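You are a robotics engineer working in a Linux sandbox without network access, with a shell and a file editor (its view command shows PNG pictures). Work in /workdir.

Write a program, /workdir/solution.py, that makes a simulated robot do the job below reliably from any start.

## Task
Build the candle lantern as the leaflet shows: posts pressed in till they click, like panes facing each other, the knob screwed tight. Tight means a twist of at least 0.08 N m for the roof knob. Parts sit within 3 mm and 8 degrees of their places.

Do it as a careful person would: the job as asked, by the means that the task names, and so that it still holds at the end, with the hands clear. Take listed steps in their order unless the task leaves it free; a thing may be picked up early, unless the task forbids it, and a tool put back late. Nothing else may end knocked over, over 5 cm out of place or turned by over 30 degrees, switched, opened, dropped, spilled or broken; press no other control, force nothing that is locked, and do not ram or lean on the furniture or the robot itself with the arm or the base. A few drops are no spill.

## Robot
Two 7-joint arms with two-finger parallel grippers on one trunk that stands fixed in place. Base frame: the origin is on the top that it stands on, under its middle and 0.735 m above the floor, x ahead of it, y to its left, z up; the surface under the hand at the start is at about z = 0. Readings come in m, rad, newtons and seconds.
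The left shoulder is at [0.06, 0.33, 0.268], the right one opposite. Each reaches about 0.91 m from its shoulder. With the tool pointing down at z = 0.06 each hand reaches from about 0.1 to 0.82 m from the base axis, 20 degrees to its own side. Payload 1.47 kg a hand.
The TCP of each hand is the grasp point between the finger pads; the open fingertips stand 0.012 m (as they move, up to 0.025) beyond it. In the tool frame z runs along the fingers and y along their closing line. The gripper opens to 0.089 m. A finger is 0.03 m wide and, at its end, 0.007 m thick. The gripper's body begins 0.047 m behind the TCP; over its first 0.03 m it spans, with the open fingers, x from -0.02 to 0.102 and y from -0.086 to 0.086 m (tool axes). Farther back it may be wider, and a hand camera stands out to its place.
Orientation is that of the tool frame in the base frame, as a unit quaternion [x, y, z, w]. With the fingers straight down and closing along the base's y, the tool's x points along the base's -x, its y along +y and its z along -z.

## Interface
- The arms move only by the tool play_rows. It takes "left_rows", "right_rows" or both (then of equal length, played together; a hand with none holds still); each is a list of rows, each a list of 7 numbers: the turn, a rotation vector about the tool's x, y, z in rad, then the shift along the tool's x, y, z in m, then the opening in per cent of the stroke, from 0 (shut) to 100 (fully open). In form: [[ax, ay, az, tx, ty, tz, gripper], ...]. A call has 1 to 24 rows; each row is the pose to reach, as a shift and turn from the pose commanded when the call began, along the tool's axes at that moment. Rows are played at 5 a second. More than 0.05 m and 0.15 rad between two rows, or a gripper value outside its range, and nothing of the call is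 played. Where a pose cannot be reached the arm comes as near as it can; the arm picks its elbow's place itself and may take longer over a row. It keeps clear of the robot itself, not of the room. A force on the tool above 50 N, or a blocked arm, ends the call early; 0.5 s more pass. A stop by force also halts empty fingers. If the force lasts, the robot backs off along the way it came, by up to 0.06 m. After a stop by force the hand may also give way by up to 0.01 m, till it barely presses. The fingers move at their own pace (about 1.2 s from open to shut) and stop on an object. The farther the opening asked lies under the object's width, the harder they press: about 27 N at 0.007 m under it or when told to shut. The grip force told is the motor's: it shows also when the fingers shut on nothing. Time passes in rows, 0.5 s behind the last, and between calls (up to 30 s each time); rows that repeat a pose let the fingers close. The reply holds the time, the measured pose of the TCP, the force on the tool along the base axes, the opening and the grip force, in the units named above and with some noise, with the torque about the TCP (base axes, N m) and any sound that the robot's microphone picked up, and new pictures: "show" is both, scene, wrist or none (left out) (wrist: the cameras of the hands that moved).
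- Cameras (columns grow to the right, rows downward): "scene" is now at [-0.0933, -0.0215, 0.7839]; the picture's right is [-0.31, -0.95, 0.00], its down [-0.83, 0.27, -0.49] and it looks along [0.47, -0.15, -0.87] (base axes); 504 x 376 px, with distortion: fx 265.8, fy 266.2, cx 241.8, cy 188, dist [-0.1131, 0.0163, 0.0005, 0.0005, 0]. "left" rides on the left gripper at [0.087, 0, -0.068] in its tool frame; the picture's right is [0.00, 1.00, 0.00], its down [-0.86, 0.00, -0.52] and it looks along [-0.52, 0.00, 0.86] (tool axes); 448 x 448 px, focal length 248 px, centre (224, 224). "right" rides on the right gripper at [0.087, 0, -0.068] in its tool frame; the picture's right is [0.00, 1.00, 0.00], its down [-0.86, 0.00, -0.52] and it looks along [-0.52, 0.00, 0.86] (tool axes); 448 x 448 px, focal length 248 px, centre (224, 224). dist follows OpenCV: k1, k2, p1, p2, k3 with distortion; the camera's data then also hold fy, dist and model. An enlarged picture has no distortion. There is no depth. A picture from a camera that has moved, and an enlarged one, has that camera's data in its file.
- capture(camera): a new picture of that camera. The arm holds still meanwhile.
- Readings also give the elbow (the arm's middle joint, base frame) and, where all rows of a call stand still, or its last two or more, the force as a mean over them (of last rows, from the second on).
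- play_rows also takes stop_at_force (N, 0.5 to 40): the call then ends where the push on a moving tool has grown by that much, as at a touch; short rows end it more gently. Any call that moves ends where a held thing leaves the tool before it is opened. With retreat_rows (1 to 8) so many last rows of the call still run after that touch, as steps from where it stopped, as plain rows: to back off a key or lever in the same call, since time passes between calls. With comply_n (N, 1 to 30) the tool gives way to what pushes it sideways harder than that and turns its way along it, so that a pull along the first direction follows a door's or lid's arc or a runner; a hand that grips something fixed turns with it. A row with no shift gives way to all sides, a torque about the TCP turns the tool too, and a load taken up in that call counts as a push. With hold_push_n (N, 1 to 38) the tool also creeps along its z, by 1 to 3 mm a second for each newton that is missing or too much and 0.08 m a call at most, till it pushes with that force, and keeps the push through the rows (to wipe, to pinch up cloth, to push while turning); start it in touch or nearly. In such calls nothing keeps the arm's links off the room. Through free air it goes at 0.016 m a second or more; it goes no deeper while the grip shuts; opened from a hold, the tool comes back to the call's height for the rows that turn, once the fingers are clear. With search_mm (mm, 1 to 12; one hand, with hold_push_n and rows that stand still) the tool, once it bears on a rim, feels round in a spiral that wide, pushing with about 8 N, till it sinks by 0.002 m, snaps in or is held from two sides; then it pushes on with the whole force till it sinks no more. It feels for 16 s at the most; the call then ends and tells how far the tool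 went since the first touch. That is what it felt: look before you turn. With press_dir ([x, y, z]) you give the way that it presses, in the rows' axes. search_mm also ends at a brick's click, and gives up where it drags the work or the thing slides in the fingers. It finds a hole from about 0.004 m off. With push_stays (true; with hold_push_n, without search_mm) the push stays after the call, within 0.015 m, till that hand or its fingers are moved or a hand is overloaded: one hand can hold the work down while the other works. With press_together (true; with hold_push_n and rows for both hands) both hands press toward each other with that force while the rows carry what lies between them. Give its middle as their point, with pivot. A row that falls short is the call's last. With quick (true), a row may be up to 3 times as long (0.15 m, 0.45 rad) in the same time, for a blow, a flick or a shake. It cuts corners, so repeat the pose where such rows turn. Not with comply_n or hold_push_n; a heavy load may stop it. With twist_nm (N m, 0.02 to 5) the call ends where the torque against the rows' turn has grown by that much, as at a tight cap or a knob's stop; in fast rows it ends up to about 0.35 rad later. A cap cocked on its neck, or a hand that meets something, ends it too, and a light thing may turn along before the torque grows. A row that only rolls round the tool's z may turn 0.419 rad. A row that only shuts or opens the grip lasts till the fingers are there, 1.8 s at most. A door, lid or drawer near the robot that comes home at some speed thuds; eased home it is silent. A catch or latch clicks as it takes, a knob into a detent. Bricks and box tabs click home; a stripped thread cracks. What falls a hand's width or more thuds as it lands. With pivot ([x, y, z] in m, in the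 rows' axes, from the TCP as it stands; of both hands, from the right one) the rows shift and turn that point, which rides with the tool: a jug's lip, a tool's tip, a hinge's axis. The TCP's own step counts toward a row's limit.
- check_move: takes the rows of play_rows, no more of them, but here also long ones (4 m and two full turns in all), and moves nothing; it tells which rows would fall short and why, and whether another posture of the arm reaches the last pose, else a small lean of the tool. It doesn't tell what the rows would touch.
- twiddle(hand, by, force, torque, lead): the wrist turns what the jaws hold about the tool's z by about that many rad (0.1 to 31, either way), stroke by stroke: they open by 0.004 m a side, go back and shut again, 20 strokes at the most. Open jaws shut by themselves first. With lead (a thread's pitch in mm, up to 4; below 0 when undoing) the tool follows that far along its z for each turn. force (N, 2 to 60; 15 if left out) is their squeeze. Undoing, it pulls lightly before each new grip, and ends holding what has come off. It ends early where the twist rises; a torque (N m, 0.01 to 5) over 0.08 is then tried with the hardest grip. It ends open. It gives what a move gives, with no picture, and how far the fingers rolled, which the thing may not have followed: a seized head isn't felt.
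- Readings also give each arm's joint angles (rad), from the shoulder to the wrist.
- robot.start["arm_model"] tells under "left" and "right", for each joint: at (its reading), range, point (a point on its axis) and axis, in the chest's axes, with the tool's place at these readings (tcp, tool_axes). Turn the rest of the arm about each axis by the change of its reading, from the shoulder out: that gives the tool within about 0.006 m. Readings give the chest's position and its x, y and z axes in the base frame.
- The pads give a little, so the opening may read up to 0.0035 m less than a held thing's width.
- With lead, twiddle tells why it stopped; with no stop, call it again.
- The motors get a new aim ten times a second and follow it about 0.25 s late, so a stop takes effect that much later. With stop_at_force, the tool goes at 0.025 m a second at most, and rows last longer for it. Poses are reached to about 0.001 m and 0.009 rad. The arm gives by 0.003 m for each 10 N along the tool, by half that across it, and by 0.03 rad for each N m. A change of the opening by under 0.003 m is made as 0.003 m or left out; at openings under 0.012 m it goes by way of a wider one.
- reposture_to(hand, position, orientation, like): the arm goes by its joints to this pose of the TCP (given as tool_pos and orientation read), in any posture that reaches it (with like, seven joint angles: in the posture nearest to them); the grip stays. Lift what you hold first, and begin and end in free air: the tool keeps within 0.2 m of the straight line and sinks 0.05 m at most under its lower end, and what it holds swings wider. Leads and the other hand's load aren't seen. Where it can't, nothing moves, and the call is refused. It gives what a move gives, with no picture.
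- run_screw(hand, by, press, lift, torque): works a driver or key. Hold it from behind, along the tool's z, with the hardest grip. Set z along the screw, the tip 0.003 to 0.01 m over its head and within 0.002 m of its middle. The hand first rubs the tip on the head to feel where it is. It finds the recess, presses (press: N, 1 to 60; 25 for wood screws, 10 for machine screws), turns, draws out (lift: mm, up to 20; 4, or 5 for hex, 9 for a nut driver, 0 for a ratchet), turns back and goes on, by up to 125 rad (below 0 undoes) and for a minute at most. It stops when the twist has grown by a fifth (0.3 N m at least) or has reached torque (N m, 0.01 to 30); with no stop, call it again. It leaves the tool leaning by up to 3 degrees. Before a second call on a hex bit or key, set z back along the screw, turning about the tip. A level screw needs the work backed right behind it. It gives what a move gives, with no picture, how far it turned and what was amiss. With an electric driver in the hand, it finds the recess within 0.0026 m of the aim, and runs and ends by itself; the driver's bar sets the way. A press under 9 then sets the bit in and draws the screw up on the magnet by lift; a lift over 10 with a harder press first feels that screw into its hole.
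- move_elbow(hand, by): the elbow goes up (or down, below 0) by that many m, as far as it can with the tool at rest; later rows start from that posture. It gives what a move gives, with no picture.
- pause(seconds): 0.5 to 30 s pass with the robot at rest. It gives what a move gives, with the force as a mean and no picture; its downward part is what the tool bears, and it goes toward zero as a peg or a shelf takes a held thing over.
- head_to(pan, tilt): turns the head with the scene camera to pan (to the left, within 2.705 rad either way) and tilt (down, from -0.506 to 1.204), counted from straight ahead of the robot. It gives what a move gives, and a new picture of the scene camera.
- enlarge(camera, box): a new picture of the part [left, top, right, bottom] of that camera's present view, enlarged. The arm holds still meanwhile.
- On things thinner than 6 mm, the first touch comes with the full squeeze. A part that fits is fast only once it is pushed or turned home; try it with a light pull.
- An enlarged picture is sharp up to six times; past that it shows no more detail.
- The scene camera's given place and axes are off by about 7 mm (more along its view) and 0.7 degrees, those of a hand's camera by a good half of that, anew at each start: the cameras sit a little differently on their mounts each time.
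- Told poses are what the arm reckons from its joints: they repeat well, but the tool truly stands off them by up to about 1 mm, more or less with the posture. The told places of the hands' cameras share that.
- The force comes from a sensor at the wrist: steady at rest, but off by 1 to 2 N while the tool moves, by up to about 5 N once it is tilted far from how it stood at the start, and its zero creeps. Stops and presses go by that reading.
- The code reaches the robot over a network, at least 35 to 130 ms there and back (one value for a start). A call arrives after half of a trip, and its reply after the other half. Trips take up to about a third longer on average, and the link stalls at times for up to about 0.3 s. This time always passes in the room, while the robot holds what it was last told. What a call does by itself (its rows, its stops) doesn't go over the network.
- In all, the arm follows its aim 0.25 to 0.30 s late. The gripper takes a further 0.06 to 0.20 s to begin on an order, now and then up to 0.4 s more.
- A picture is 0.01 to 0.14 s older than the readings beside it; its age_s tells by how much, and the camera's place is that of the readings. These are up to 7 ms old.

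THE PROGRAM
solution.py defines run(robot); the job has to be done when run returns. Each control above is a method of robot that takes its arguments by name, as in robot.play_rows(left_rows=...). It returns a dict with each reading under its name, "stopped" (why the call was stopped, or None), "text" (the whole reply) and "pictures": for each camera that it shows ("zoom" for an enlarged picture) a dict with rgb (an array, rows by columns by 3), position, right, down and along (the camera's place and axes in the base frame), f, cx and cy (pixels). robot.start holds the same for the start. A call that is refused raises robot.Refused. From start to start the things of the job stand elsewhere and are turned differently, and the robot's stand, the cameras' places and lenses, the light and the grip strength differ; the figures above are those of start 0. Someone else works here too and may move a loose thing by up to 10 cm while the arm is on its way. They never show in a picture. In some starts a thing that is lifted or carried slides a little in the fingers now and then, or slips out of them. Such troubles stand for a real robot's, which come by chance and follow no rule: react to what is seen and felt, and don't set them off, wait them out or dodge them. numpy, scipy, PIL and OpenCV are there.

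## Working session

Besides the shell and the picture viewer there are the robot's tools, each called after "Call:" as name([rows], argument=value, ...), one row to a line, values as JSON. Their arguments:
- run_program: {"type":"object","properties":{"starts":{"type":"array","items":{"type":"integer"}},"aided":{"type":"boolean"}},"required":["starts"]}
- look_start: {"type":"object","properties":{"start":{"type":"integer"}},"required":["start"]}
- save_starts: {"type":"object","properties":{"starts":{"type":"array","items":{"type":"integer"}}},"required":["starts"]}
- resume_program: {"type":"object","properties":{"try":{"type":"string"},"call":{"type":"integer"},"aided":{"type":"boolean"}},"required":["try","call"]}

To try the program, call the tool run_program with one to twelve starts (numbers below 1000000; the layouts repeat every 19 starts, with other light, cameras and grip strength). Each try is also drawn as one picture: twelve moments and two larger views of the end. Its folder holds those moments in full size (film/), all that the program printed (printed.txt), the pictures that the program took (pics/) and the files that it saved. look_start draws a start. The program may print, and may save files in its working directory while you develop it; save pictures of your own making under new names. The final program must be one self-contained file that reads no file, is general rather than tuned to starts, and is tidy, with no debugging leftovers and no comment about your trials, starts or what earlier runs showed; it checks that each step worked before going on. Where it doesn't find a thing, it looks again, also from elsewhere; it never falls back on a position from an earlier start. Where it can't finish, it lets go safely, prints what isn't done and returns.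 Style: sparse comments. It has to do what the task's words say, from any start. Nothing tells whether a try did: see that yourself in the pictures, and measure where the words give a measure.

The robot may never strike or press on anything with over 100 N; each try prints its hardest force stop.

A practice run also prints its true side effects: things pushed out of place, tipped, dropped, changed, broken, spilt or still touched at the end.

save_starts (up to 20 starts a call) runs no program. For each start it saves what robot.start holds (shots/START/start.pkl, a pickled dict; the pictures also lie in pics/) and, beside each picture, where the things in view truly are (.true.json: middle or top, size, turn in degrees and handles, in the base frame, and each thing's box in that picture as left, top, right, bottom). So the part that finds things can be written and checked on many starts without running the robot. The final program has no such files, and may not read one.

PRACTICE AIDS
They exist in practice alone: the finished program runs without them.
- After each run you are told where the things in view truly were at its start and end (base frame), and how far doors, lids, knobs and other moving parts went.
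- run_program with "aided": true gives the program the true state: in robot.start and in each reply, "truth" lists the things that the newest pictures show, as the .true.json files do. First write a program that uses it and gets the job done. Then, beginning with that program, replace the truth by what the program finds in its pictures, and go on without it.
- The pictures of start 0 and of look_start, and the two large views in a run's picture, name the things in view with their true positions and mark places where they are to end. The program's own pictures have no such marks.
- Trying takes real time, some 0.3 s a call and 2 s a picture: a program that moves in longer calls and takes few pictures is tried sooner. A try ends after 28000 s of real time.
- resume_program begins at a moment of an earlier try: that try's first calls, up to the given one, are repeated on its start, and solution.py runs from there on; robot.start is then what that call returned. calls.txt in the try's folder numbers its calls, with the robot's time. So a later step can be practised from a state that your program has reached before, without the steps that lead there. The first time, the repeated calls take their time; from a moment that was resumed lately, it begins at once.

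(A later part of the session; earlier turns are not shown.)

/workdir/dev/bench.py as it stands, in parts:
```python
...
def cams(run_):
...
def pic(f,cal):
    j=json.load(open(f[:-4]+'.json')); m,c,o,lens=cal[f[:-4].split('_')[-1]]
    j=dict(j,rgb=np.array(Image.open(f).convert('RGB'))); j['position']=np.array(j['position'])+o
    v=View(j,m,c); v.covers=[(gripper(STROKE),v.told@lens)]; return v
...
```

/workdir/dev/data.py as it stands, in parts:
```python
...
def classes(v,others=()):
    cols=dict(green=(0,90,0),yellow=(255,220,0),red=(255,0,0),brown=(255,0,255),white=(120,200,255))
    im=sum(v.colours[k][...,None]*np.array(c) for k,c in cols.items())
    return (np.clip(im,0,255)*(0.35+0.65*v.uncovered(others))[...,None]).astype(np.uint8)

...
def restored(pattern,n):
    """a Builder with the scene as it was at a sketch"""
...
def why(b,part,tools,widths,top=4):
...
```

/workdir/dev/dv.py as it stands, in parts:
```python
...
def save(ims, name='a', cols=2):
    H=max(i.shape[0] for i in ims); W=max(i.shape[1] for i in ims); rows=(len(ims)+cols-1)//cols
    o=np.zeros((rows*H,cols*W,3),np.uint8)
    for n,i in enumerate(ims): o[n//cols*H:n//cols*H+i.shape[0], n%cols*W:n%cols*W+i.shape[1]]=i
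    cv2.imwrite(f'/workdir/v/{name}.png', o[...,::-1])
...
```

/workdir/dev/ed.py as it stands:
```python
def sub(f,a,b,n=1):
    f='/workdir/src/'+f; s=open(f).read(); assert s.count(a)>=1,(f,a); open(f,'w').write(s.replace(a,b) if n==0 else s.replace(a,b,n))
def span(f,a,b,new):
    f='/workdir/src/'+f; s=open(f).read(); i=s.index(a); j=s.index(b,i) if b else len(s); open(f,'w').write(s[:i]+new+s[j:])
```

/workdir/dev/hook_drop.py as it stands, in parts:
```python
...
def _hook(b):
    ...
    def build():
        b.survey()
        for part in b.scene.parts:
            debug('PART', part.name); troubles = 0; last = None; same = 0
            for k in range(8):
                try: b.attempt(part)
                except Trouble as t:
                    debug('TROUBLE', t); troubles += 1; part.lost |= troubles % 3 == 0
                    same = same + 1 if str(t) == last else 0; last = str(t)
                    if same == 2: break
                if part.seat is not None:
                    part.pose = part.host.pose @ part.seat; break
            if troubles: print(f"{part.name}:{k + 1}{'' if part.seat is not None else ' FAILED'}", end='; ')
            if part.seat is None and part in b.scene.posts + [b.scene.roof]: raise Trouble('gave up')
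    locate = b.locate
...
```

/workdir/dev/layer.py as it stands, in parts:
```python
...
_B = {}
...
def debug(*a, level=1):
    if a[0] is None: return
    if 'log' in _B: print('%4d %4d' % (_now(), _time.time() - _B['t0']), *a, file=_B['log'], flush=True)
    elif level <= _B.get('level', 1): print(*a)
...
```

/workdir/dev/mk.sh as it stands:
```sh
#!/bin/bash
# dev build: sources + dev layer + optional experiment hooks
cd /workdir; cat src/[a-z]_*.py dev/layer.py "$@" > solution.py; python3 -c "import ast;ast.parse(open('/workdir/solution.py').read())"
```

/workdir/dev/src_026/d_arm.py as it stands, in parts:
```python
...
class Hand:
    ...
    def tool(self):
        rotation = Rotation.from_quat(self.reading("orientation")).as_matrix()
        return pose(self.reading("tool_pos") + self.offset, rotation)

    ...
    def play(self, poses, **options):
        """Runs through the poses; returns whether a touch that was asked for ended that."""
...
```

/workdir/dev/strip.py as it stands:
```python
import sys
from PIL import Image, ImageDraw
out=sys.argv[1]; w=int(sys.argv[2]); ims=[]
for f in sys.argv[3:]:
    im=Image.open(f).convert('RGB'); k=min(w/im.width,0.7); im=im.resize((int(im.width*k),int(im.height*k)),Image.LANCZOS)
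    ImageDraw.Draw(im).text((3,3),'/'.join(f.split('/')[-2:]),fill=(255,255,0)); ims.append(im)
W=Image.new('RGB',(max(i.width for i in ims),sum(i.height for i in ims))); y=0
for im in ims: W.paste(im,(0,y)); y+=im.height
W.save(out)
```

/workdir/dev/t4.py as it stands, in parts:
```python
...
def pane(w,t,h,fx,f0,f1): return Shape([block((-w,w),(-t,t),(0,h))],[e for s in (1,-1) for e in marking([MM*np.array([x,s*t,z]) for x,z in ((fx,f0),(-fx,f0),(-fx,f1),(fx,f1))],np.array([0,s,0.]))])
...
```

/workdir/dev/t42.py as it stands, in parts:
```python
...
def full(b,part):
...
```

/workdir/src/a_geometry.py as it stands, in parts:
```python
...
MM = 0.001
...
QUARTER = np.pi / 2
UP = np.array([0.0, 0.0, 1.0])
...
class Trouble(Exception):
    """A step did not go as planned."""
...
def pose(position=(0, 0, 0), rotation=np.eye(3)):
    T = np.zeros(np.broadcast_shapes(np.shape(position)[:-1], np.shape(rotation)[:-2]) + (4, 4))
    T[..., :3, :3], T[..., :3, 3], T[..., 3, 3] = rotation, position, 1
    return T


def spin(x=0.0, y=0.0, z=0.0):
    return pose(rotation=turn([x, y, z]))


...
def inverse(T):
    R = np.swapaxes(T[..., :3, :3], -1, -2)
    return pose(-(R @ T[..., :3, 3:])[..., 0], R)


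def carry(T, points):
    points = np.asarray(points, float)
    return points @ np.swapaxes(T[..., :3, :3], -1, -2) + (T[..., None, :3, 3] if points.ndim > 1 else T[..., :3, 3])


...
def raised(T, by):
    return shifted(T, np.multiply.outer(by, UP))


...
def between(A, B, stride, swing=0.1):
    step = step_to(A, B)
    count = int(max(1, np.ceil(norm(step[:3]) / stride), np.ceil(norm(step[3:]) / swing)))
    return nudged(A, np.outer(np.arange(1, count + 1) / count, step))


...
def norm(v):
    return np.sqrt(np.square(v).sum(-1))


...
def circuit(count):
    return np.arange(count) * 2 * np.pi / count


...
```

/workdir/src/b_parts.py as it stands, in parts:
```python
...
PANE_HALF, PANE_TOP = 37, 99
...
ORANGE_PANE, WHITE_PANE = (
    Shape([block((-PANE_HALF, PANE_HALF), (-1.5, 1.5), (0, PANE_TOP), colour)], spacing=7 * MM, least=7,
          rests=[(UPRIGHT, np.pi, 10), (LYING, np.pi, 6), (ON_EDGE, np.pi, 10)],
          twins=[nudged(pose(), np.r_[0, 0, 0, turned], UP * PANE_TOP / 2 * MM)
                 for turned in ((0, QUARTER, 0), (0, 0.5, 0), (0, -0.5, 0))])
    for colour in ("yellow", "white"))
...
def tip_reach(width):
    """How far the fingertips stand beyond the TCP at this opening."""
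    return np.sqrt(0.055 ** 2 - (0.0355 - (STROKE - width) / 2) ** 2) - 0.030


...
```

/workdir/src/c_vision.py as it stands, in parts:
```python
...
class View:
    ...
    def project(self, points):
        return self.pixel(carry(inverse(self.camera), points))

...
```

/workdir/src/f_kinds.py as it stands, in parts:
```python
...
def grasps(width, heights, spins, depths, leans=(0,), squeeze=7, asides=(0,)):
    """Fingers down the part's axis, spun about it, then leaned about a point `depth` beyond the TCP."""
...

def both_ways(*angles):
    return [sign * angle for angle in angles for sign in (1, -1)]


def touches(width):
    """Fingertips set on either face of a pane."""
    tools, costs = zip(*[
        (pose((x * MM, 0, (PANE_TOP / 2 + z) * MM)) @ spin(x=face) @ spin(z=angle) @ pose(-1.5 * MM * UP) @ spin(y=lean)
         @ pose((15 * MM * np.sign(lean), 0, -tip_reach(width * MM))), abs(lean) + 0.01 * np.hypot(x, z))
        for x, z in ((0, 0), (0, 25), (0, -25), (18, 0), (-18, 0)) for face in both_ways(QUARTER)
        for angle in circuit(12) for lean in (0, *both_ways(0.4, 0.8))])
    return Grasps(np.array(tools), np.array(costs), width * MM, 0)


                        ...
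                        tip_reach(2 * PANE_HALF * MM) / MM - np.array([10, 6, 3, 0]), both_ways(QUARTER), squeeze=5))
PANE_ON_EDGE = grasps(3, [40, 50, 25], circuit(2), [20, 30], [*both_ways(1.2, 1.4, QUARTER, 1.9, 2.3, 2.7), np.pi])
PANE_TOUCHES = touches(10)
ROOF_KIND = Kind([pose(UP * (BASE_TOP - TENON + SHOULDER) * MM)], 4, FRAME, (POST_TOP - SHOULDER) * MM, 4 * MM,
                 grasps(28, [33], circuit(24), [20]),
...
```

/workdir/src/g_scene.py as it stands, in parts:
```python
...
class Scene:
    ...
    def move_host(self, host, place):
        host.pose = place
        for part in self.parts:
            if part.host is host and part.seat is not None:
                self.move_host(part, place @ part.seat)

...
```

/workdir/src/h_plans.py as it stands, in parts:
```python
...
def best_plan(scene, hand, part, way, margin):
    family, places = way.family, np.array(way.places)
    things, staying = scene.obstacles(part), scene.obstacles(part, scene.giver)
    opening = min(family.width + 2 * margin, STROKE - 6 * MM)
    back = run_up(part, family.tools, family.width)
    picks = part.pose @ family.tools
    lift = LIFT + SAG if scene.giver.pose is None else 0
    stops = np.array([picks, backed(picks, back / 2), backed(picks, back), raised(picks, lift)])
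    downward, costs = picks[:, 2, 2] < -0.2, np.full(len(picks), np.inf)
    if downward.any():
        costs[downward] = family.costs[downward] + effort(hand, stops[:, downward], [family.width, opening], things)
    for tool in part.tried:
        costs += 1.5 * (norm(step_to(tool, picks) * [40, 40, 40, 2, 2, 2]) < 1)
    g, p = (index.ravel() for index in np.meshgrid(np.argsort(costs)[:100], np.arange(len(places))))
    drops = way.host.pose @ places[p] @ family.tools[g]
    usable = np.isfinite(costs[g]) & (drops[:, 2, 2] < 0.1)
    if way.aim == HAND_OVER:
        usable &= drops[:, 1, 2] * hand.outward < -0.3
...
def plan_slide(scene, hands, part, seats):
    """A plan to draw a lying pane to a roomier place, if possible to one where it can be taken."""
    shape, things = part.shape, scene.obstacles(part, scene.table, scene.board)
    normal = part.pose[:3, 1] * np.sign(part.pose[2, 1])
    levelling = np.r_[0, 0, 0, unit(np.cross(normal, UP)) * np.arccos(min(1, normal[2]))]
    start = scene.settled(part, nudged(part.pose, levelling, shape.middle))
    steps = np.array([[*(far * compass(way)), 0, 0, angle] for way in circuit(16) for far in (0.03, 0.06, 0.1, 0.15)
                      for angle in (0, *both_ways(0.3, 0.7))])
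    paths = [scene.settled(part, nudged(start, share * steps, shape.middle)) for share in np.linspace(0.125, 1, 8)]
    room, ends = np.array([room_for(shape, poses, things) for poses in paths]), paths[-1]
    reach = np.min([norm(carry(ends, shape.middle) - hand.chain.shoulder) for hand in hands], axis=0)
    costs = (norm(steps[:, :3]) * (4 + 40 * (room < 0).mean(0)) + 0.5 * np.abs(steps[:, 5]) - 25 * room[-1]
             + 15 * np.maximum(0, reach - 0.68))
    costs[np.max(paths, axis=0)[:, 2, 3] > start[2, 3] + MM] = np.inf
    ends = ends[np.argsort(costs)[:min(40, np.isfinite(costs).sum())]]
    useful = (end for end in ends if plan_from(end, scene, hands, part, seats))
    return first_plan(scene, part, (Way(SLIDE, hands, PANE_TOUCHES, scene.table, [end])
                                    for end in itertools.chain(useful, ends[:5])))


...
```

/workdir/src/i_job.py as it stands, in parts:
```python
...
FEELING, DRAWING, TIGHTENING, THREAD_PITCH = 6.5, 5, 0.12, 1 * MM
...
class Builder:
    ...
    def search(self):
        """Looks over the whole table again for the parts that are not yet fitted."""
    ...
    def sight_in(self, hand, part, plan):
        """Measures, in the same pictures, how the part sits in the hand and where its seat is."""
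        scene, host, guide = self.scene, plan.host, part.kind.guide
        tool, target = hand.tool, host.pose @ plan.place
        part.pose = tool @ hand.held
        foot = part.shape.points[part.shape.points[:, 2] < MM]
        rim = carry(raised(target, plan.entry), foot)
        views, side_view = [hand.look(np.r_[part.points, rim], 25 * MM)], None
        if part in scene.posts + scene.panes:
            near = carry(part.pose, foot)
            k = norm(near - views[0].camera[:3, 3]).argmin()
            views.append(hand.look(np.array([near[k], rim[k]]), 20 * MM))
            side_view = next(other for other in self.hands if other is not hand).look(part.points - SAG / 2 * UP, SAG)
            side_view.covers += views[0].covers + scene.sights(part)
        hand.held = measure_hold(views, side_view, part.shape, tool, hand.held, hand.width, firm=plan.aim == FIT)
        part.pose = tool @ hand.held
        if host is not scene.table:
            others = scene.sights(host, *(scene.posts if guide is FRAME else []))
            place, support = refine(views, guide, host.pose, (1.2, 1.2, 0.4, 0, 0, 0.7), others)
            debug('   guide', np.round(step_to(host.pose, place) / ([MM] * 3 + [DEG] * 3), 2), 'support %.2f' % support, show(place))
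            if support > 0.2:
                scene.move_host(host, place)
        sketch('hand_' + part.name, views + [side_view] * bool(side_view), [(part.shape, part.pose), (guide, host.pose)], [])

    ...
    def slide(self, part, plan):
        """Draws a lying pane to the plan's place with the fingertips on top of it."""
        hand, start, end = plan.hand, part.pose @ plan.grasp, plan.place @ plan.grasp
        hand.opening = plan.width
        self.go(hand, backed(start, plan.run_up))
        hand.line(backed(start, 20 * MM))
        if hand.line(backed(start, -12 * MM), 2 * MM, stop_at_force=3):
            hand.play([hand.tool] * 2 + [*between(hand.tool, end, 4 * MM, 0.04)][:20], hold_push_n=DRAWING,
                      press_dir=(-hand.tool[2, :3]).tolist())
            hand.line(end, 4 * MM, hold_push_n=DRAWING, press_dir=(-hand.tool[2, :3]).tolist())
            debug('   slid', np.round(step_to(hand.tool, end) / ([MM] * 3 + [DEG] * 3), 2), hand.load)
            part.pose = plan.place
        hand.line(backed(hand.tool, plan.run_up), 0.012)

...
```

View /workdir/v/a.png

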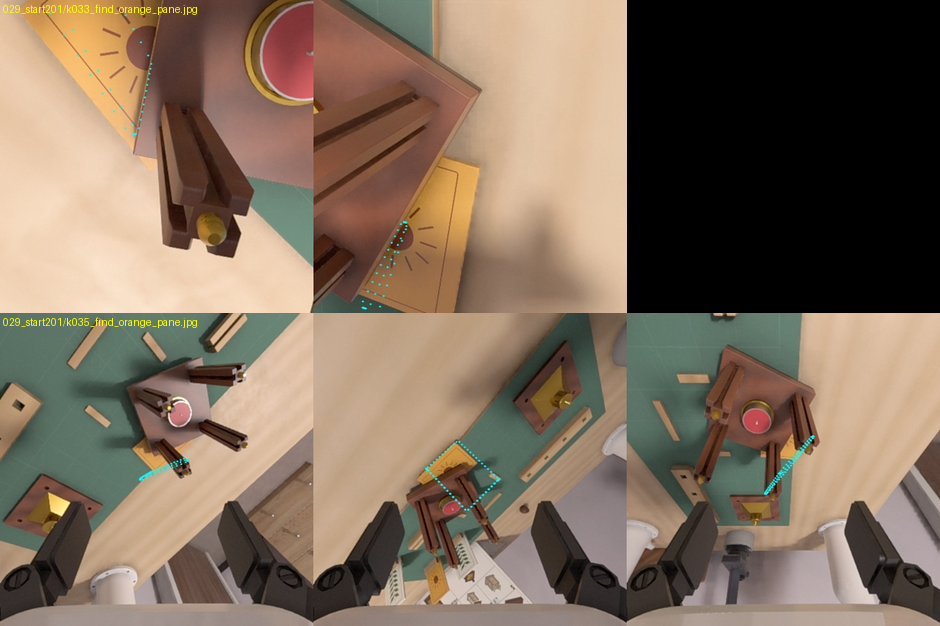

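```bash
cd /workdir && python3 - <<'E'
import glob,re,collections,numpy as np
S=collections.defaultdict(list)
for f in sorted(glob.glob('runs/0*/log.txt')):
    run=f.split('/')[1]
    if int(run[:3])<17: continue
    part=None
    for l in open(f,errors='ignore'):
        if ' PART ' in l: part=l.split('PART ')[1].strip()
        m=re.search(r'guide .* support (\S+)',l)
        if m and run!='029_start201': S[part].append((float(m.group(1)),run))
for p,v in S.items(): v.sort(); print(p,len(v),v[:5],np.median([a for a,_ in v]))
print(re.findall(r'guide .* support (\S+)',open('runs/029_start201/log.txt',errors='ignore').read()))
E
for r in 210 211; do grep -A3 -B1 "slid " runs/029_start$r/log.txt | grep -v "find \|slant" | cut -c1-220; grep "LOC\|slid " runs/029_start$r/log.txt | grep -A1 "slid "; done
cd dev; cat > t46.py <<'E'
from data import *
import dv; dv._B['level']=0
b,V,d=restored('029_start201/k027',201); sc=b.scene
part=min((p for p in sc.parts if p.name=='orange pane' and p.seat is None),key=lambda p:norm((p.pose-d['poses'][0])[:3,3]))
print(part.pose)
p=part.pose@PANE_ON_EDGE.tools; p=p[p[:,2,2]<-0.2]
why(b,part,p,[0.003,0.011])
E
python3 t46.py
```

```text
candle 52 [(0.32, '020_start42'), (0.32, '020_start42'), (0.33, '020_start42'), (0.48, '017_start56'), (0.52, '021_start62')] 0.6
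post 215 [(0.4, '023_start60'), (0.41, '023_start60'), (0.47, '023_start60'), (0.48, '020_start42'), (0.48, '029_start213')] 0.64
orange pane 105 [(0.34, '020_start42'), (0.39, '020_start51'), (0.39, '021_start62'), (0.4, '020_start48'), (0.41, '021_start55')] 0.51
white pane 111 [(0.36, '020_start42'), (0.36, '021_start62'), (0.37, '020_start44'), (0.38, '017_start38'), (0.39, '017_start35')] 0.48
roof 53 [(0.3, '021_start71'), (0.31, '017_start35'), (0.32, '020_start44'), (0.34, '021_start55'), (0.34, '021_start58')] 0.44
knob 49 [(0.49, '020_start49'), (0.59, '017_start52'), (0.59, '029_start213'), (0.61, '017_start35'), (0.61, '017_start38')] 0.65
['0.50', '0.66', '0.71', '0.67', '0.64', '0.09', '0.09', '0.09', '0.09', '0.09', '0.09', '0.09', '0.10', '0.10', '0.11', '0.10', '0.12', '0.11', '0.11', '0.10', '0.10', '0.11', '0.11', '0.11', '0.11', '0.09', '0.11', '0.10', '0.11', '0.12', '0.09', '0.10', '0.09', '0.11', '0.11', '0.09', '0.09', '0.09', '0.12', '0.11', '0.11', '0.11', '0.11', '0.09', '0.11']
 780 1122   plan white pane right cost 5.09 STAGE slide p [-13.9  30.2  49.5] rv [ -23.2  114.7 -114.7] -> table p [605.  -22.5  10.5] rv [68.1 71.  71. ]
 812 1147    slid [-0.07  0.7  -0.45 -0.08 -0.22  0.2 ] [ 2.4  -2.3   6.3  -0.06 -0.19 -0.02]
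 812 1147    slid [-0.07  0.7  -0.45 -0.08 -0.22  0.2 ] [ 2.4  -2.3   6.3  -0.06 -0.19 -0.02]
 838 1167   LOC white pane  [ 0.708 -0.042  0.011] tilt 90 TRUE off [ 0.2 -0.4 -0.1] tilt 90
 713 1048   plan orange pane left cost 6.14 STAGE slide p [ 3.6 30.2 47.4] rv [92.5 41.3 -5.7] -> table p [736.8 164.6  10.5] rv [90.  -2.1 -2.1]
 746 1075    slid [-0.15  1.06 -2.56  0.34 -0.05  0.13] [-0.5  -0.6   6.6  -0.08  0.    0.  ]
 746 1075    slid [-0.15  1.06 -2.56  0.34 -0.05  0.13] [-0.5  -0.6   6.6  -0.08  0.    0.  ]
 792 1113   LOC orange pane  [0.741 0.111 0.014] tilt 81 TRUE off [ 0.3 -0.8 -0.1] tilt 99
[[-0.0032  0.0059  1.      0.3885]
 [ 0.2993 -0.9542  0.0066 -0.0941]
 [ 0.9542  0.2993  0.0013  0.0448]
 [ 0.      0.      0.      1.    ]]
left reachable 55 of 72 best room [-2.1 -2.8 -5.2 -5.2] strain [0.   0.   0.01 0.82] tool z [-0.17 -0.3  -0.94] x [ 0.99 -0.04 -0.16]
      post [-2.1 -2.8 -5.2 -5.2]
right reachable 72 of 72 best room [-2.1 -2.1 -2.8 -3.9] strain [0. 0. 0. 0.] tool z [-0.17 -0.3  -0.94] x [-0.99  0.04  0.16]
      post [-2.1 -2.1 -2.8 -2.8]
      post [ 6.1 11.7 10.1 -3.9]
```

```bash
cd /workdir/dev && cat t43.py && python3 - <<'E'
from ed import *
sub('f_kinds.py','grasps(3, [40, 50, 25], circuit(2), [20, 30], [*both_ways(1.2, 1.4, QUARTER, 1.9, 2.3, 2.7), np.pi])','grasps(3, [40, 50, 25, 10, 65, 80, 90], circuit(2), [20, 30, 40],\n                      [*both_ways(1.2, 1.4, QUARTER, 1.9, 2.3, 2.7), np.pi])')
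E
python3 t46.py
```

```text
"""does the second hand have a plan for every grasp and offer?"""
from t40 import *
import collections
b=stage(13,3,3); sc=b.scene; part=sc.panes[3]; seats=sc.free_seats(part)
import sys; hi=int(sys.argv[1]); hand=b.hands[hi]; taker=b.hands[1-hi]
for way in list(ways_onward(sc,[hand],part,seats))[1:]:
    res=collections.Counter(); T=way.family.tools
    for gi,g in enumerate(T):
        if way.family is PANE_KIND.fallen and (gi//2)%4 not in (0,): continue
        for pi,p in enumerate(way.places):
            d=p@g
            if d[2,2]>=0.1 or d[1,2]*hand.outward>=-0.3 or not np.isfinite(hand.chain.solve(d[None])[1][0]): continue
            part.pose=p; sc.giver.shape,sc.giver.pose=gripper(way.family.width),d
            pl=best_plan(sc,taker,part,next(ways_onward(sc,[taker],part,seats)),10*MM)
            key=round(g[2,3]*1000) if way.family is PANE_KIND.fallen else round(float(np.arccos(-g[2,2])),1)
            res[(key,pi,'none' if pl is None else 'ok' if pl.cost<1.5 else 'tight')]+=1
    print(sorted(res.items()))
[[-0.0032  0.0059  1.      0.3885]
 [ 0.2993 -0.9542  0.0066 -0.0941]
 [ 0.9542  0.2993  0.0013  0.0448]
 [ 0.      0.      0.      1.    ]]
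left reachable 196 of 252 best room [7.8 7.8 3.4 3.4] strain [0.   0.78 0.   0.63] tool z [ 0.67 -0.22 -0.71] x [-0.74 -0.2  -0.64]
      post [7.8 7.8 3.4 3.4]
right reachable 252 of 252 best room [7.8 7.8 7.2 3.4] strain [0.   0.   0.16 0.  ] tool z [ 0.67 -0.22 -0.71] x [-0.74 -0.2  -0.64]
      post [7.8 7.8 7.2 3.4]
```

```bash
cd /workdir/dev && python3 - <<'E'
from ed import *
span('f_kinds.py','PANE_ON_EDGE =','PANE_TOUCHES','''PANE_ON_EDGE = shallow(WHITE_PANE, grasps(3, [40, 50, 25, 13], circuit(2), [12],
                                          [*both_ways(1.2, 1.4, QUARTER, 1.9, 2.3, 2.7), np.pi],
                                          asides=(0, *both_ways(12, 24))))
''')
sub('f_kinds.py','def both_ways(','''def shallow(shape, family):
    """Those of the grasps that leave the shape clear of the gripper's body."""
    clear = carry(inverse(family.tools), shape.points)[..., 2].min(-1) > -40 * MM
    return family._replace(tools=family.tools[clear], costs=family.costs[clear])


def both_ways(''')
E
python3 t46.py; (python3 t43.py 0 &  python3 t43.py 1; wait)
```

```text
[[-0.0032  0.0059  1.      0.3885]
 [ 0.2993 -0.9542  0.0066 -0.0941]
 [ 0.9542  0.2993  0.0013  0.0448]
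 [ 0.      0.      0.      1.    ]]
left reachable 117 of 146 best room [-3.9 -4.1 -4.1 -4.1] strain [0.01 0.09 0.09 0.  ] tool z [ 0.67 -0.22 -0.71] x [-0.74 -0.2  -0.64]
      board [-1.8  4.3  4.3 17.5]
      base [-3.1 -3.3 -3.3 -2.6]
      post [-3.9 -4.1 -4.1 -4.1]
      roof [ 1.4 40.  28.5 40. ]
      holder [5.4 1.6 1.6 5.5]
right reachable 146 of 146 best room [-3.1 -3.7 -3.9 -3.9] strain [0.19 0.28 0.   0.  ] tool z [ 0.91 -0.12 -0.41] x [0.42 0.27 0.86]
      board [12.8  1.4  1.9 -1.8]
      base [-3.1 -3.7 -3.1 -3.1]
      post [-2.3 -1.2 -3.9 -3.9]
      roof [ 9.9 -1.5 35.4  1.4]
[((1.2, 0, 'ok'), 9), ((1.2, 0, 'tight'), 5), ((1.2, 2, 'ok'), 9), ((1.2, 2, 'tight'), 5), ((1.4, 0, 'ok'), 18), ((1.4, 0, 'tight'), 6), ((1.4, 2, 'ok'), 18), ((1.4, 2, 'tight'), 6), ((1.6, 0, 'ok'), 24), ((1.6, 0, 'tight'), 8), ((1.6, 2, 'ok'), 24), ((1.6, 2, 'tight'), 8), ((1.9, 0, 'ok'), 20), ((1.9, 0, 'tight'), 6), ((1.9, 2, 'ok'), 20), ((1.9, 2, 'tight'), 6), ((1.9, 4, 'tight'), 26), ((1.9, 5, 'tight'), 26), ((2.3, 0, 'ok'), 18), ((2.3, 0, 'tight'), 4), ((2.3, 2, 'ok'), 18), ((2.3, 2, 'tight'), 4), ((2.3, 4, 'tight'), 22), ((2.3, 5, 'tight'), 22), ((2.7, 4, 'tight'), 28), ((2.7, 5, 'tight'), 28), ((3.1, 4, 'tight'), 40), ((3.1, 5, 'tight'), 40)]
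[((9, 1, 'ok'), 2), ((9, 3, 'ok'), 2), ((18, 1, 'ok'), 2), ((18, 3, 'ok'), 2), ((30, 1, 'ok'), 2), ((30, 3, 'ok'), 2), ((45, 1, 'ok'), 2), ((45, 3, 'ok'), 2), ((60, 1, 'ok'), 2), ((60, 3, 'ok'), 2), ((70, 1, 'ok'), 2), ((70, 3, 'ok'), 2), ((80, 1, 'ok'), 2), ((80, 3, 'ok'), 2)]
[((1.2, 0, 'ok'), 9), ((1.2, 0, 'tight'), 5), ((1.2, 2, 'ok'), 9), ((1.2, 2, 'tight'), 5), ((1.4, 0, 'ok'), 19), ((1.4, 0, 'tight'), 5), ((1.4, 2, 'ok'), 19), ((1.4, 2, 'tight'), 5), ((1.6, 0, 'ok'), 24), ((1.6, 0, 'tight'), 8), ((1.6, 2, 'ok'), 24), ((1.6, 2, 'tight'), 8), ((1.9, 0, 'ok'), 20), ((1.9, 0, 'tight'), 6), ((1.9, 2, 'ok'), 20), ((1.9, 2, 'tight'), 6), ((1.9, 4, 'tight'), 26), ((1.9, 5, 'tight'), 26), ((2.3, 0, 'ok'), 18), ((2.3, 0, 'tight'), 4), ((2.3, 2, 'ok'), 18), ((2.3, 2, 'tight'), 4), ((2.3, 4, 'tight'), 22), ((2.3, 5, 'tight'), 22), ((2.7, 4, 'tight'), 28), ((2.7, 5, 'tight'), 28), ((3.1, 4, 'tight'), 40), ((3.1, 5, 'tight'), 40)]
[((9, 1, 'ok'), 2), ((9, 3, 'ok'), 2), ((18, 1, 'ok'), 2), ((18, 3, 'ok'), 2), ((30, 1, 'ok'), 2), ((30, 3, 'ok'), 2), ((45, 1, 'ok'), 2), ((45, 3, 'ok'), 2), ((60, 1, 'ok'), 2), ((60, 3, 'ok'), 2), ((70, 1, 'ok'), 2), ((70, 3, 'ok'), 2), ((80, 1, 'ok'), 2), ((80, 3, 'ok'), 2)]
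```

```bash
cd /workdir && grep -n "plan white\|TROUBLE\|BLOCKED\|in hand\|lowered\|PART\|gripped" runs/029_start212/log.txt | cut -c1-200 | sed -n '1,200p' | awk '/PART post/{n++} n>=1' | head -110
```

```text
377: 213  476 PART post
414: 243  507    gripped 0.0179 27.9 [-0.1   0.2   0.3  -0.01 -0.02  0.  ]
429: 253  525    in hand None [ 0.27  0.78 -0.03 -0.03 -0.36  0.18  7.89  2.49 -0.07] support 0.61 0.59
439: 262  540    lowered [ 0.49  0.49  0.92 -0.04  0.27 -0.21] [-1.5  -0.3   3.9  -0.12  0.08  0.01] 
455: 274  563 PART post
488: 300  589    gripped 0.0179 27.9 [-0.2  -0.1  -0.2   0.03 -0.02  0.  ]
503: 309  607    in hand None [-0.23  0.43 -0.02  0.16  0.47  0.2  -0.14  1.84  0.27] support 0.62 0.62
513: 319  621    lowered [ 0.43  0.29  1.1  -0.19 -0.01 -0.36] [-1.4  -0.7   5.4  -0.08  0.08  0.01] 
527: 329  641 PART post
560: 356  666    gripped 0.0179 27.6 [-0.4  -0.2   0.    0.05 -0.06  0.  ]
561: 361  674 TROUBLE the post slipped out
833: 473  832    gripped 0.0179 28.3 [ 0.3   0.2  -0.3  -0.07  0.   -0.02]
844: 485  854    in hand None [ 0.12  0.43 -0.18 -0.21 -0.47  0.57  1.2   2.27 -0.33] support 0.58 0.58
854: 494  867    lowered [ 0.55 -0.55  0.57 -0.24 -0.04  0.01] [-0.9   0.4   4.3   0.07 -0.07  0.03] 
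890: 536  909    gripped 0.0179 27.8 [ 0.3   0.1   0.2  -0.03 -0.05  0.01]
907: 549  932 PART post
944: 574  956    gripped 0.0179 27.8 [ 0.2   0.    0.5   0.   -0.06  0.05]
959: 580  968    in hand None [-0.04  0.41 -0.02  0.13  0.22  0.2  -0.61  2.62  0.9 ] support 0.60 0.60
969: 590  981    lowered [ 0.57 -0.16  1.39  0.99 -0.38 -0.02] [-1.2   1.6   5.9   0.13  0.11  0.02] 
983: 600  999 PART orange pane
1005: 625 1021    gripped 0.0032 24.4 [-0.3   1.6   0.4   0.06 -0.01  0.12]
1016: 632 1033    in hand None [ 0.2   0.12  0.   -0.02  0.02  0.53  0.68  2.21  0.14] support 0.61 0.61
1041: 656 1076    lowered [ 0.37  0.74 -0.61  0.84 -0.72  0.21] [-0.8   1.4   5.6  -0.02  0.26  0.01] 
1046: 660 1083 PART orange pane
1068: 690 1109    gripped 0.0032 25.1 [ 0.    0.7   0.4  -0.01 -0.01  0.14]
1079: 701 1125    in hand None [-0.2   0.33 -0.04 -0.07 -0.14  0.53 -0.16  3.01  0.81] support 0.60 0.60
1102: 723 1163    lowered [ 0.43 -0.11 -0.29  0.04 -0.09 -0.48] [-0.8   0.9   4.2   0.1   0.15  0.  ] 
1107: 727 1169 PART white pane
1125: 751 1188   plan white pane right cost 0.89 final p [-1.8  0.  80.9] rv [179.5  -0.   13.5] -> base p [42.  0. 20.] rv [ -0.  -0. -90.]
1129: 764 1197    gripped 0.0029 25.4 [-0.8  -0.5   0.6   0.05 -0.11  0.02]
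1130: 770 1205 TROUBLE the white pane slipped out
1231: 843 1273   plan white pane left cost 6.73 final p [-5.2  0.  95.8] rv [  0.  154.2   0. ] -> base p [42.  0. 20.] rv [ -0.  -0. -90.]
1235: 866 1293    gripped 0.0029 25.4 [ 0.7   0.6   0.1  -0.1   0.04 -0.2 ]
1244: 877 1309    in hand None [ 0.19  0.17 -0.08 -0.43  0.1   0.13 -1.71 -0.1  -2.04] support 0.26 0.26
1250: 882 1316    BLOCKED 103.8 [-0.8   0.9   5.3  -0.12  0.05 -0.03] [-0.004  0.033  0.   ]
1255: 886 1323    BLOCKED 103.5 [-0.8   1.    6.   -0.17  0.01 -0.01] [-0.01   0.038  0.   ]
1260: 890 1330    BLOCKED 103.6 [-0.7   0.7   5.9  -0.17 -0.03 -0.01] [-0.015  0.034  0.   ]
1267: 896 1340    BLOCKED 96.8 [-0.6   1.8   6.   -0.08  0.06 -0.03] [ 0.001  0.036 -0.   ]
1279: 903 1352    in hand None [-0.04  0.   -0.03  0.11 -0.21 -0.27 -1.85  1.34 -1.54] support 0.30 0.30
1286: 909 1361    BLOCKED 103.6 [ 0.    0.4   5.   -0.17  0.09 -0.05] [ 0.018  0.035 -0.   ]
1291: 913 1367    BLOCKED 103.7 [ 0.    1.1   5.4  -0.15  0.    0.  ] [-0.    0.04  0.  ]
1299: 920 1378    BLOCKED 96.8 [ 0.5   0.6   5.4  -0.19  0.    0.  ] [ 0.008  0.039 -0.   ]
1304: 924 1385    BLOCKED 96.6 [ 0.5   1.2   6.2  -0.15  0.05 -0.02] [ 0.015  0.036 -0.   ]
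1316: 931 1397    in hand None [ 0.66 -0.06 -0.99 -0.86  8.12 -0.74 -2.73  0.34 -1.11] support 0.41 0.31
1325: 939 1409    BLOCKED 99.7 [ 0.2   0.5   4.9  -0.38  0.02 -0.02] [ 0.008  0.078 -0.   ]
1332: 944 1419    BLOCKED 99.8 [-0.4   0.1   5.7  -0.36  0.    0.  ] [-0.007  0.057  0.   ]
1337: 949 1427    BLOCKED 100.2 [-0.6   0.9   6.1  -0.26  0.11 -0.07] [ 0.009  0.05  -0.   ]
1344: 954 1437    BLOCKED 94.2 [ 0.5   0.3   4.5  -0.19 -0.01  0.01] [ 0.007  0.041 -0.   ]
1347: 958 1444 TROUBLE the white pane does not go in
1358: 969 1458    in hand None [-3.11  0.05 -2.54  0.84 -9.83  1.07 30.46  1.27 -1.03] support 0.53 0.51
1371: 981 1473    lowered [-0.44  0.65 -0.95 -0.53 -0.17 -0.41] [-0.8   1.1   4.2  -0.2  -0.23 -0.03] 
1413:1029 1515   plan white pane right cost 5.66 STAGE hand over p [-22.4   0.    5. ] rv [ 0.  48.2  0. ] -> table p [420. -40. 250.] rv [-69.3  69.3  69.3]
1417:1043 1526    gripped 0.0029 24.9 [-1.1  -0.2   0.7  -0.01 -0.19 -0.14]
1426:1052 1540    in hand None [ 2.96  0.31 -1.69  0.07 -0.15  0.45 -0.3   1.32 -0.18] support 0.70 0.70
1432:1066 1556    gripped 0.0029 24.7 [ 0.2   0.4   0.   -0.05  0.05 -0.11]
1441:1083 1578    in hand None [-0.21  0.15 -0.1  -0.06  0.1   0.55 -3.95  2.58  1.28] support 0.68 0.68
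1466:1106 1616    lowered [ 0.38 -0.09 -0.08 -0.01  0.09  0.1 ] [-1.2   1.    5.9   0.    0.05 -0.05] 
1472:1111 1623 PART white pane
1490:1126 1637   plan white pane left cost 0.34 final p [ 0. -0. 81.] rv [-180.    0.    0.] -> base p [-42.   0.  20.] rv [ -0.  -0. -90.]
1494:1140 1647    gripped 0.0032 24.6 [ 0.2   1.7   1.   -0.04  0.07  0.19]
1495:1144 1654 TROUBLE DROP white pane [0.62 0.04 0.27]
1584:1208 1713   plan white pane right cost 6.15 STAGE hand over p [-0.  17.3 60. ] rv [ 69.3  69.3 -69.3] -> table p [420. -40. 250.] rv [ -0.   68.9 166.3]
1588:1230 1731    gripped 0.074 16.0 [-3.4  -0.1   4.1   0.   -0.29 -0.01]
1589:1232 1734 TROUBLE the white pane slipped out
1676:1296 1794   plan white pane right cost 7.53 STAGE hand over p [ 0.  17.3 45. ] rv [ 69.3 -69.3  69.3] -> table p [420. -40. 250.] rv [ -0.   68.9 166.3]
1680:1324 1818    gripped 0.074 16.9 [-2.2   1.    3.4  -0.08 -0.28 -0.02]
1683:1336 1841    in hand None [-0.29  0.29 -0.19 -0.18  0.05  0.01 -0.59  3.15  0.13] support 0.62 0.62
1689:1350 1861    gripped 0.0029 24.9 [ 0.9   1.1   0.3   0.02  0.13 -0.11]
1700:1366 1884    in hand None [ 0.85  0.27 -0.02 -0.08  0.13  0.45 -0.37  2.55  0.41] support 0.75 0.75
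1725:1390 1930    lowered [ 0.7  -0.34  0.14 -0.21 -0.   -0.19] [-1.    1.5   5.1  -0.02  0.02  0.01] 
1730:1394 1936 PART roof
1743:1417 1956    gripped 0.0276 26.8 [ 0.9   0.3   0.4  -0.04  0.14  0.03]
1744:1419 1959 TROUBLE DROP roof [ 0.2  -0.08  0.09]
1783:1489 2022    gripped 0.0276 27.0 [-1.7  -0.3   1.2   0.04 -0.07  0.08]
1790:1496 2032    in hand None [-0.21  0.2  -0.02  0.14  0.46  0.06 -0.2   0.    0.  ] support 0.68 0.68
1799:1503 2044    lowered [ 0.44  0.14  0.58  0.1  -0.36  0.17] [-2.4  -0.9   6.8  -0.02 -0.01 -0.02] 
1805:1508 2051 PART knob
1832:1536 2075    gripped 0.0276 21.3 [-1.    0.    0.5  -0.04 -0.17  0.01]
1833:1540 2080 TROUBLE DROP knob [ 0.33 -0.12  0.18]
1914:1635 2165    gripped 0.0268 16.4 [ 0.3  -0.2   0.5   0.    0.04  0.06]
1919:1647 2180    in hand None [ 0.1   0.85 -0.39  0.11  0.89  0.82  0.63  0.    0.  ] support 0.71 0.71
1925:1653 2186    lowered [ 0.51 -0.71 -0.65  0.46 -0.74  0.17] [-0.8   0.1   4.    0.01 -0.13  0.07] 
1988:1729 2252    gripped 0.0279 22.1 [-1.6   0.7   0.4  -0.11 -0.23  0.  ]
1993:1738 2262    in hand None [-0.71  0.41 -0.01 -0.34  0.28  0.01  0.79  0.    0.  ] support 0.52 0.52
2001:1744 2271    lowered [ 0.91  1.05  7.3  -0.07 -0.11 -0.06] [-1.1  -0.1   4.5   0.02  0.07  0.01] 
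```

```bash
cd /workdir/dev && python3 - <<'E'
from ed import *
span('f_kinds.py','PANE_ON_EDGE =','PANE_TOUCHES','''PANE_ON_EDGE = shallow(WHITE_PANE, grasps(3, [40, 50, 25, 13, 3], circuit(2), [12],
                                          [*both_ways(1.2, 1.4, QUARTER, 1.9, 2.3, 2.7), np.pi],
                                          asides=(0, *both_ways(12, 24, 34))))
''')
# slides only on the upper face of a pane that lies
sub('h_plans.py','''    downward, costs = picks[:, 2, 2] < -0.2, np.full(len(picks), np.inf)
''','''    downward, costs = picks[:, 2, 2] < -0.2, np.full(len(picks), np.inf)
''')
sub('h_plans.py','''    levelling = np.r_''','''    if normal[2] < 0.7:
        return None
    levelling = np.r_''')
sub('f_kinds.py','''def touches(width):
    """Fingertips set on either face of a pane."""''','''def touches(face, width=10):
    """Fingertips set on a pane's face, that toward its y (1) or the other (-1)."""''')
sub('f_kinds.py','''        (pose((x * MM, 0, (PANE_TOP / 2 + z) * MM)) @ spin(x=face) @ spin(z=angle) @ pose(-1.5 * MM * UP) @ spin(y=lean)
         @ pose((15 * MM * np.sign(lean), 0, -tip_reach(width * MM))), abs(lean) + 0.01 * np.hypot(x, z))
        for x, z in ((0, 0), (0, 25), (0, -25), (18, 0), (-18, 0)) for face in both_ways(QUARTER)
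''','''        (pose(MM * np.array([x, 1.5 * face, PANE_TOP / 2 + z])) @ spin(x=face * QUARTER) @ spin(z=angle) @ spin(y=lean)
         @ pose((15 * MM * np.sign(lean), 0, -tip_reach(width * MM))), abs(lean) + 0.01 * np.hypot(x, z))
        for x, z in ((0, 0), (0, 25), (0, -25), (18, 0), (-18, 0))
''')
sub('f_kinds.py','PANE_TOUCHES = touches(10)\n','')
sub('h_plans.py','''    normal = part.pose[:3, 1] * np.sign(part.pose[2, 1])
''','''    face = np.sign(part.pose[2, 1])
    normal, family = face * part.pose[:3, 1], touches(face)
''')
sub('h_plans.py','PANE_TOUCHES','family')
sub('i_job.py','''            if support > 0.2:
                scene.move_host(host, place)
''','''            if support < 0.18:
                raise Trouble(f"the {host.name} is not where it was")
            scene.move_host(host, place)
''')
E
python3 t46.py; OMP_NUM_THREADS=1 python3 t44.py "029_start201,k027,orange pane" "029_start210,k033,white pane" "028_start201,k033,white pane" "028_start202,k040,white pane" "028_start209,k028,orange pane" "029_start212,k035,white pane"; cd ..; python3 dev/strip.py v/a.png 1200 runs/029_start210/k033*.jpg runs/029_start210/k035*.jpg
```

```text
[[-0.0032  0.0059  1.      0.3885]
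 [ 0.2993 -0.9542  0.0066 -0.0941]
 [ 0.9542  0.2993  0.0013  0.0448]
 [ 0.      0.      0.      1.    ]]
left reachable 202 of 252 best room [1.4 1.4 0.9 0.9] strain [0.09 0.09 0.41 0.01] tool z [ 0.33 -0.28 -0.9 ] x [0.95 0.1  0.31]
      base [ 1.4  1.4 25.9 25.9]
      post [1.5 1.5 0.9 0.9]
right reachable 252 of 252 best room [1.4 1.4 0.9 0.9] strain [0. 0. 0. 0.] tool z [ 0.33 -0.28 -0.9 ] x [0.95 0.1  0.31]
      base [ 1.4  1.4 25.9 25.9]
      post [1.5 1.5 0.9 0.9]
029_start201 k027 orange pane [ 0.438 -0.094  0.045] > hand over right 12.7 lean 17 [ 0.42  -0.005  0.285] tilt 45 1 s
029_start210 k033 white pane [ 0.71  -0.043  0.02 ] > slide right 4.1 lean 8 [ 0.654 -0.02   0.011] tilt 90 > hand over right 8.9 lean 0 [ 0.42  -0.005  0.285] tilt 45 3 s
028_start201 k033 white pane [0.734 0.079 0.021] > slide left 5.2 lean 11 [0.713 0.1   0.011] tilt 90 > hand over left 6.4 lean 0 [0.42  0.005 0.285] tilt 45 3 s
028_start202 k040 white pane [ 0.838 -0.143  0.009] > slide right 6.5 lean 37 [ 0.699 -0.201  0.011] tilt 89 > hand over right 5.9 lean 0 [ 0.42  -0.005  0.285] tilt 45 1 s
028_start209 k028 orange pane [ 0.772 -0.018  0.02 ] > slide right 7.2 lean 25 [ 0.744 -0.029  0.011] tilt 90 > slide right 10.3 lean 22 [ 0.714 -0.029  0.011] tilt 89 > hand over right 7.0 lean 0 [ 0.42  -0.005  0.285] tilt 45 9 s
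029_start212 k035 white pane [0.565 0.013 0.046] > fit right 6.0 lean 72 [ 0.502 -0.031  0.079] tilt 0 1 s
```

View /workdir/v/a.png

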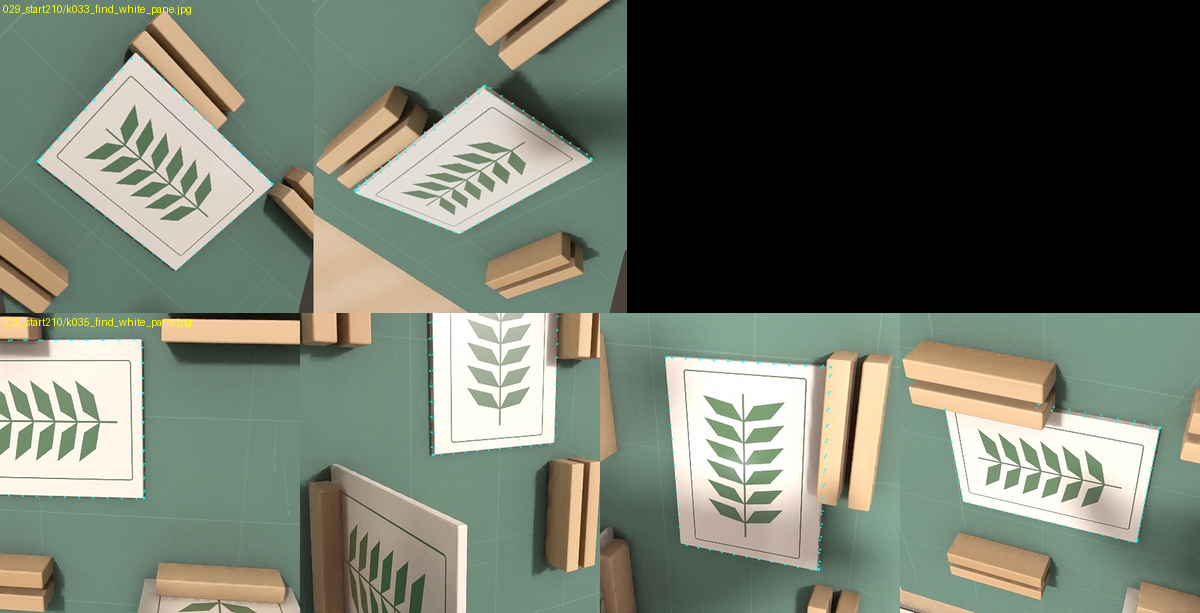

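```bash
cd /workdir/dev && python3 - <<'E'
from ed import *
span('i_job.py','''            hand.play([hand.tool] * 2 + [*between''','''            debug('   slid''','''            for stop in between(start, end, 0.015):
                stretch = between(hand.tool, raised(stop, hand.tool[2, 3] - stop[2, 3]), 4 * MM, 0.04)
                hand.play([*[hand.tool] * 3, *stretch], hold_push_n=DRAWING, press_dir=(-hand.tool[2, :3]).tolist())
''')
E
cat > t47.py <<'E'
from bench import *
import sys
run_='029_start204'; cal=cams(run_)
P=sorted([f for f in glob.glob(f'/workdir/runs/{run_}/pics/*.png') if 'zoom' not in f and '/000_' not in f],key=lambda f:int(os.path.basename(f).split('_')[0]))
ims=[]
for f in P[6:12]:
    v=pic(f,cal); u=v.project(np.array([0.34,-0.051,0.018])).round().astype(int)
    for im in (v.rgb,classes(v)):
        c=np.pad(im,((40,40),(40,40),(0,0)))[u[1]:u[1]+80,u[0]:u[0]+80]; ims.append(cv2.resize(c,(200,200),interpolation=cv2.INTER_CUBIC))
    print(v.rgb[u[1],u[0]])
save(ims[::2]+ims[1::2],cols=6)
E
python3 t47.py
```

```text
[254 250 246]
[158 145 150]
[122 110 113]
[120 106 109]
[111  97 103]
[161 149 154]
```

View /workdir/v/a.png

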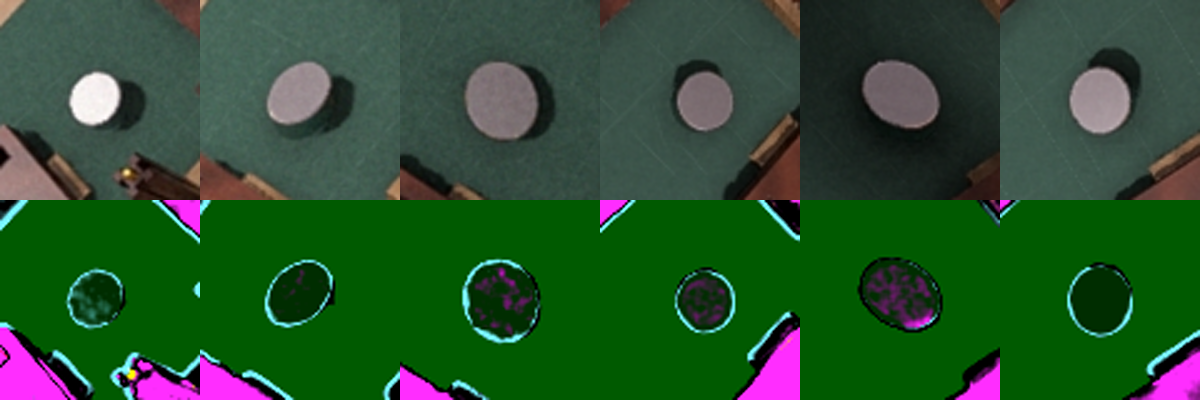

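```bash
cd /workdir && python3 - <<'E'
import glob,re,collections
seen={}; C=collections.Counter()
for f in sorted(glob.glob('runs/0*/printed.txt')):
    run=f.split('/')[1]
    if int(run[:3])<14: continue
    n=int(re.search(r'start(\d+)',run).group(1))
    txt=open(f,errors='ignore').read()
    try: txt=open(f.replace('printed','log'),errors='ignore').read()
    except: pass
    ev=re.findall(r'the ([a-z ]+) slipped out',txt)
    if n not in seen or len(ev)>len(seen[n]): seen[n]=ev
for n,ev in seen.items(): C.update(ev)
print(len(seen),C,{n:e for n,e in seen.items() if e})
E
```

```text
90 Counter({'post': 9, 'white pane': 7, 'roof': 4, 'orange pane': 4, 'knob': 1}) {30: ['white pane', 'white pane'], 32: ['post'], 22: ['white pane'], 31: ['post'], 46: ['knob'], 57: ['white pane'], 40: ['post'], 48: ['roof'], 60: ['post'], 115: ['post'], 116: ['orange pane', 'orange pane'], 77777: ['roof'], 900010: ['roof'], 203: ['post'], 204: ['post'], 209: ['post', 'orange pane'], 210: ['white pane'], 211: ['orange pane', 'roof'], 212: ['post', 'white pane', 'white pane']}
```

```bash
cd /workdir && sed -e "s/^_P = .*/_P = {'candle': 0.0, 'post': 0.85, 'orange pane': 0, 'white pane': 0, 'roof': 0, 'knob': 0}/" -e "s/for part in b.scene.parts:/for part in b.scene.parts[:5]:/" -e "s/b.scene.posts + \[b.scene.roof\]/[]/" dev/hook_drop.py > dev/hook_post.py && dev/mk.sh dev/hook_post.py
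```

```text
(no output)
```

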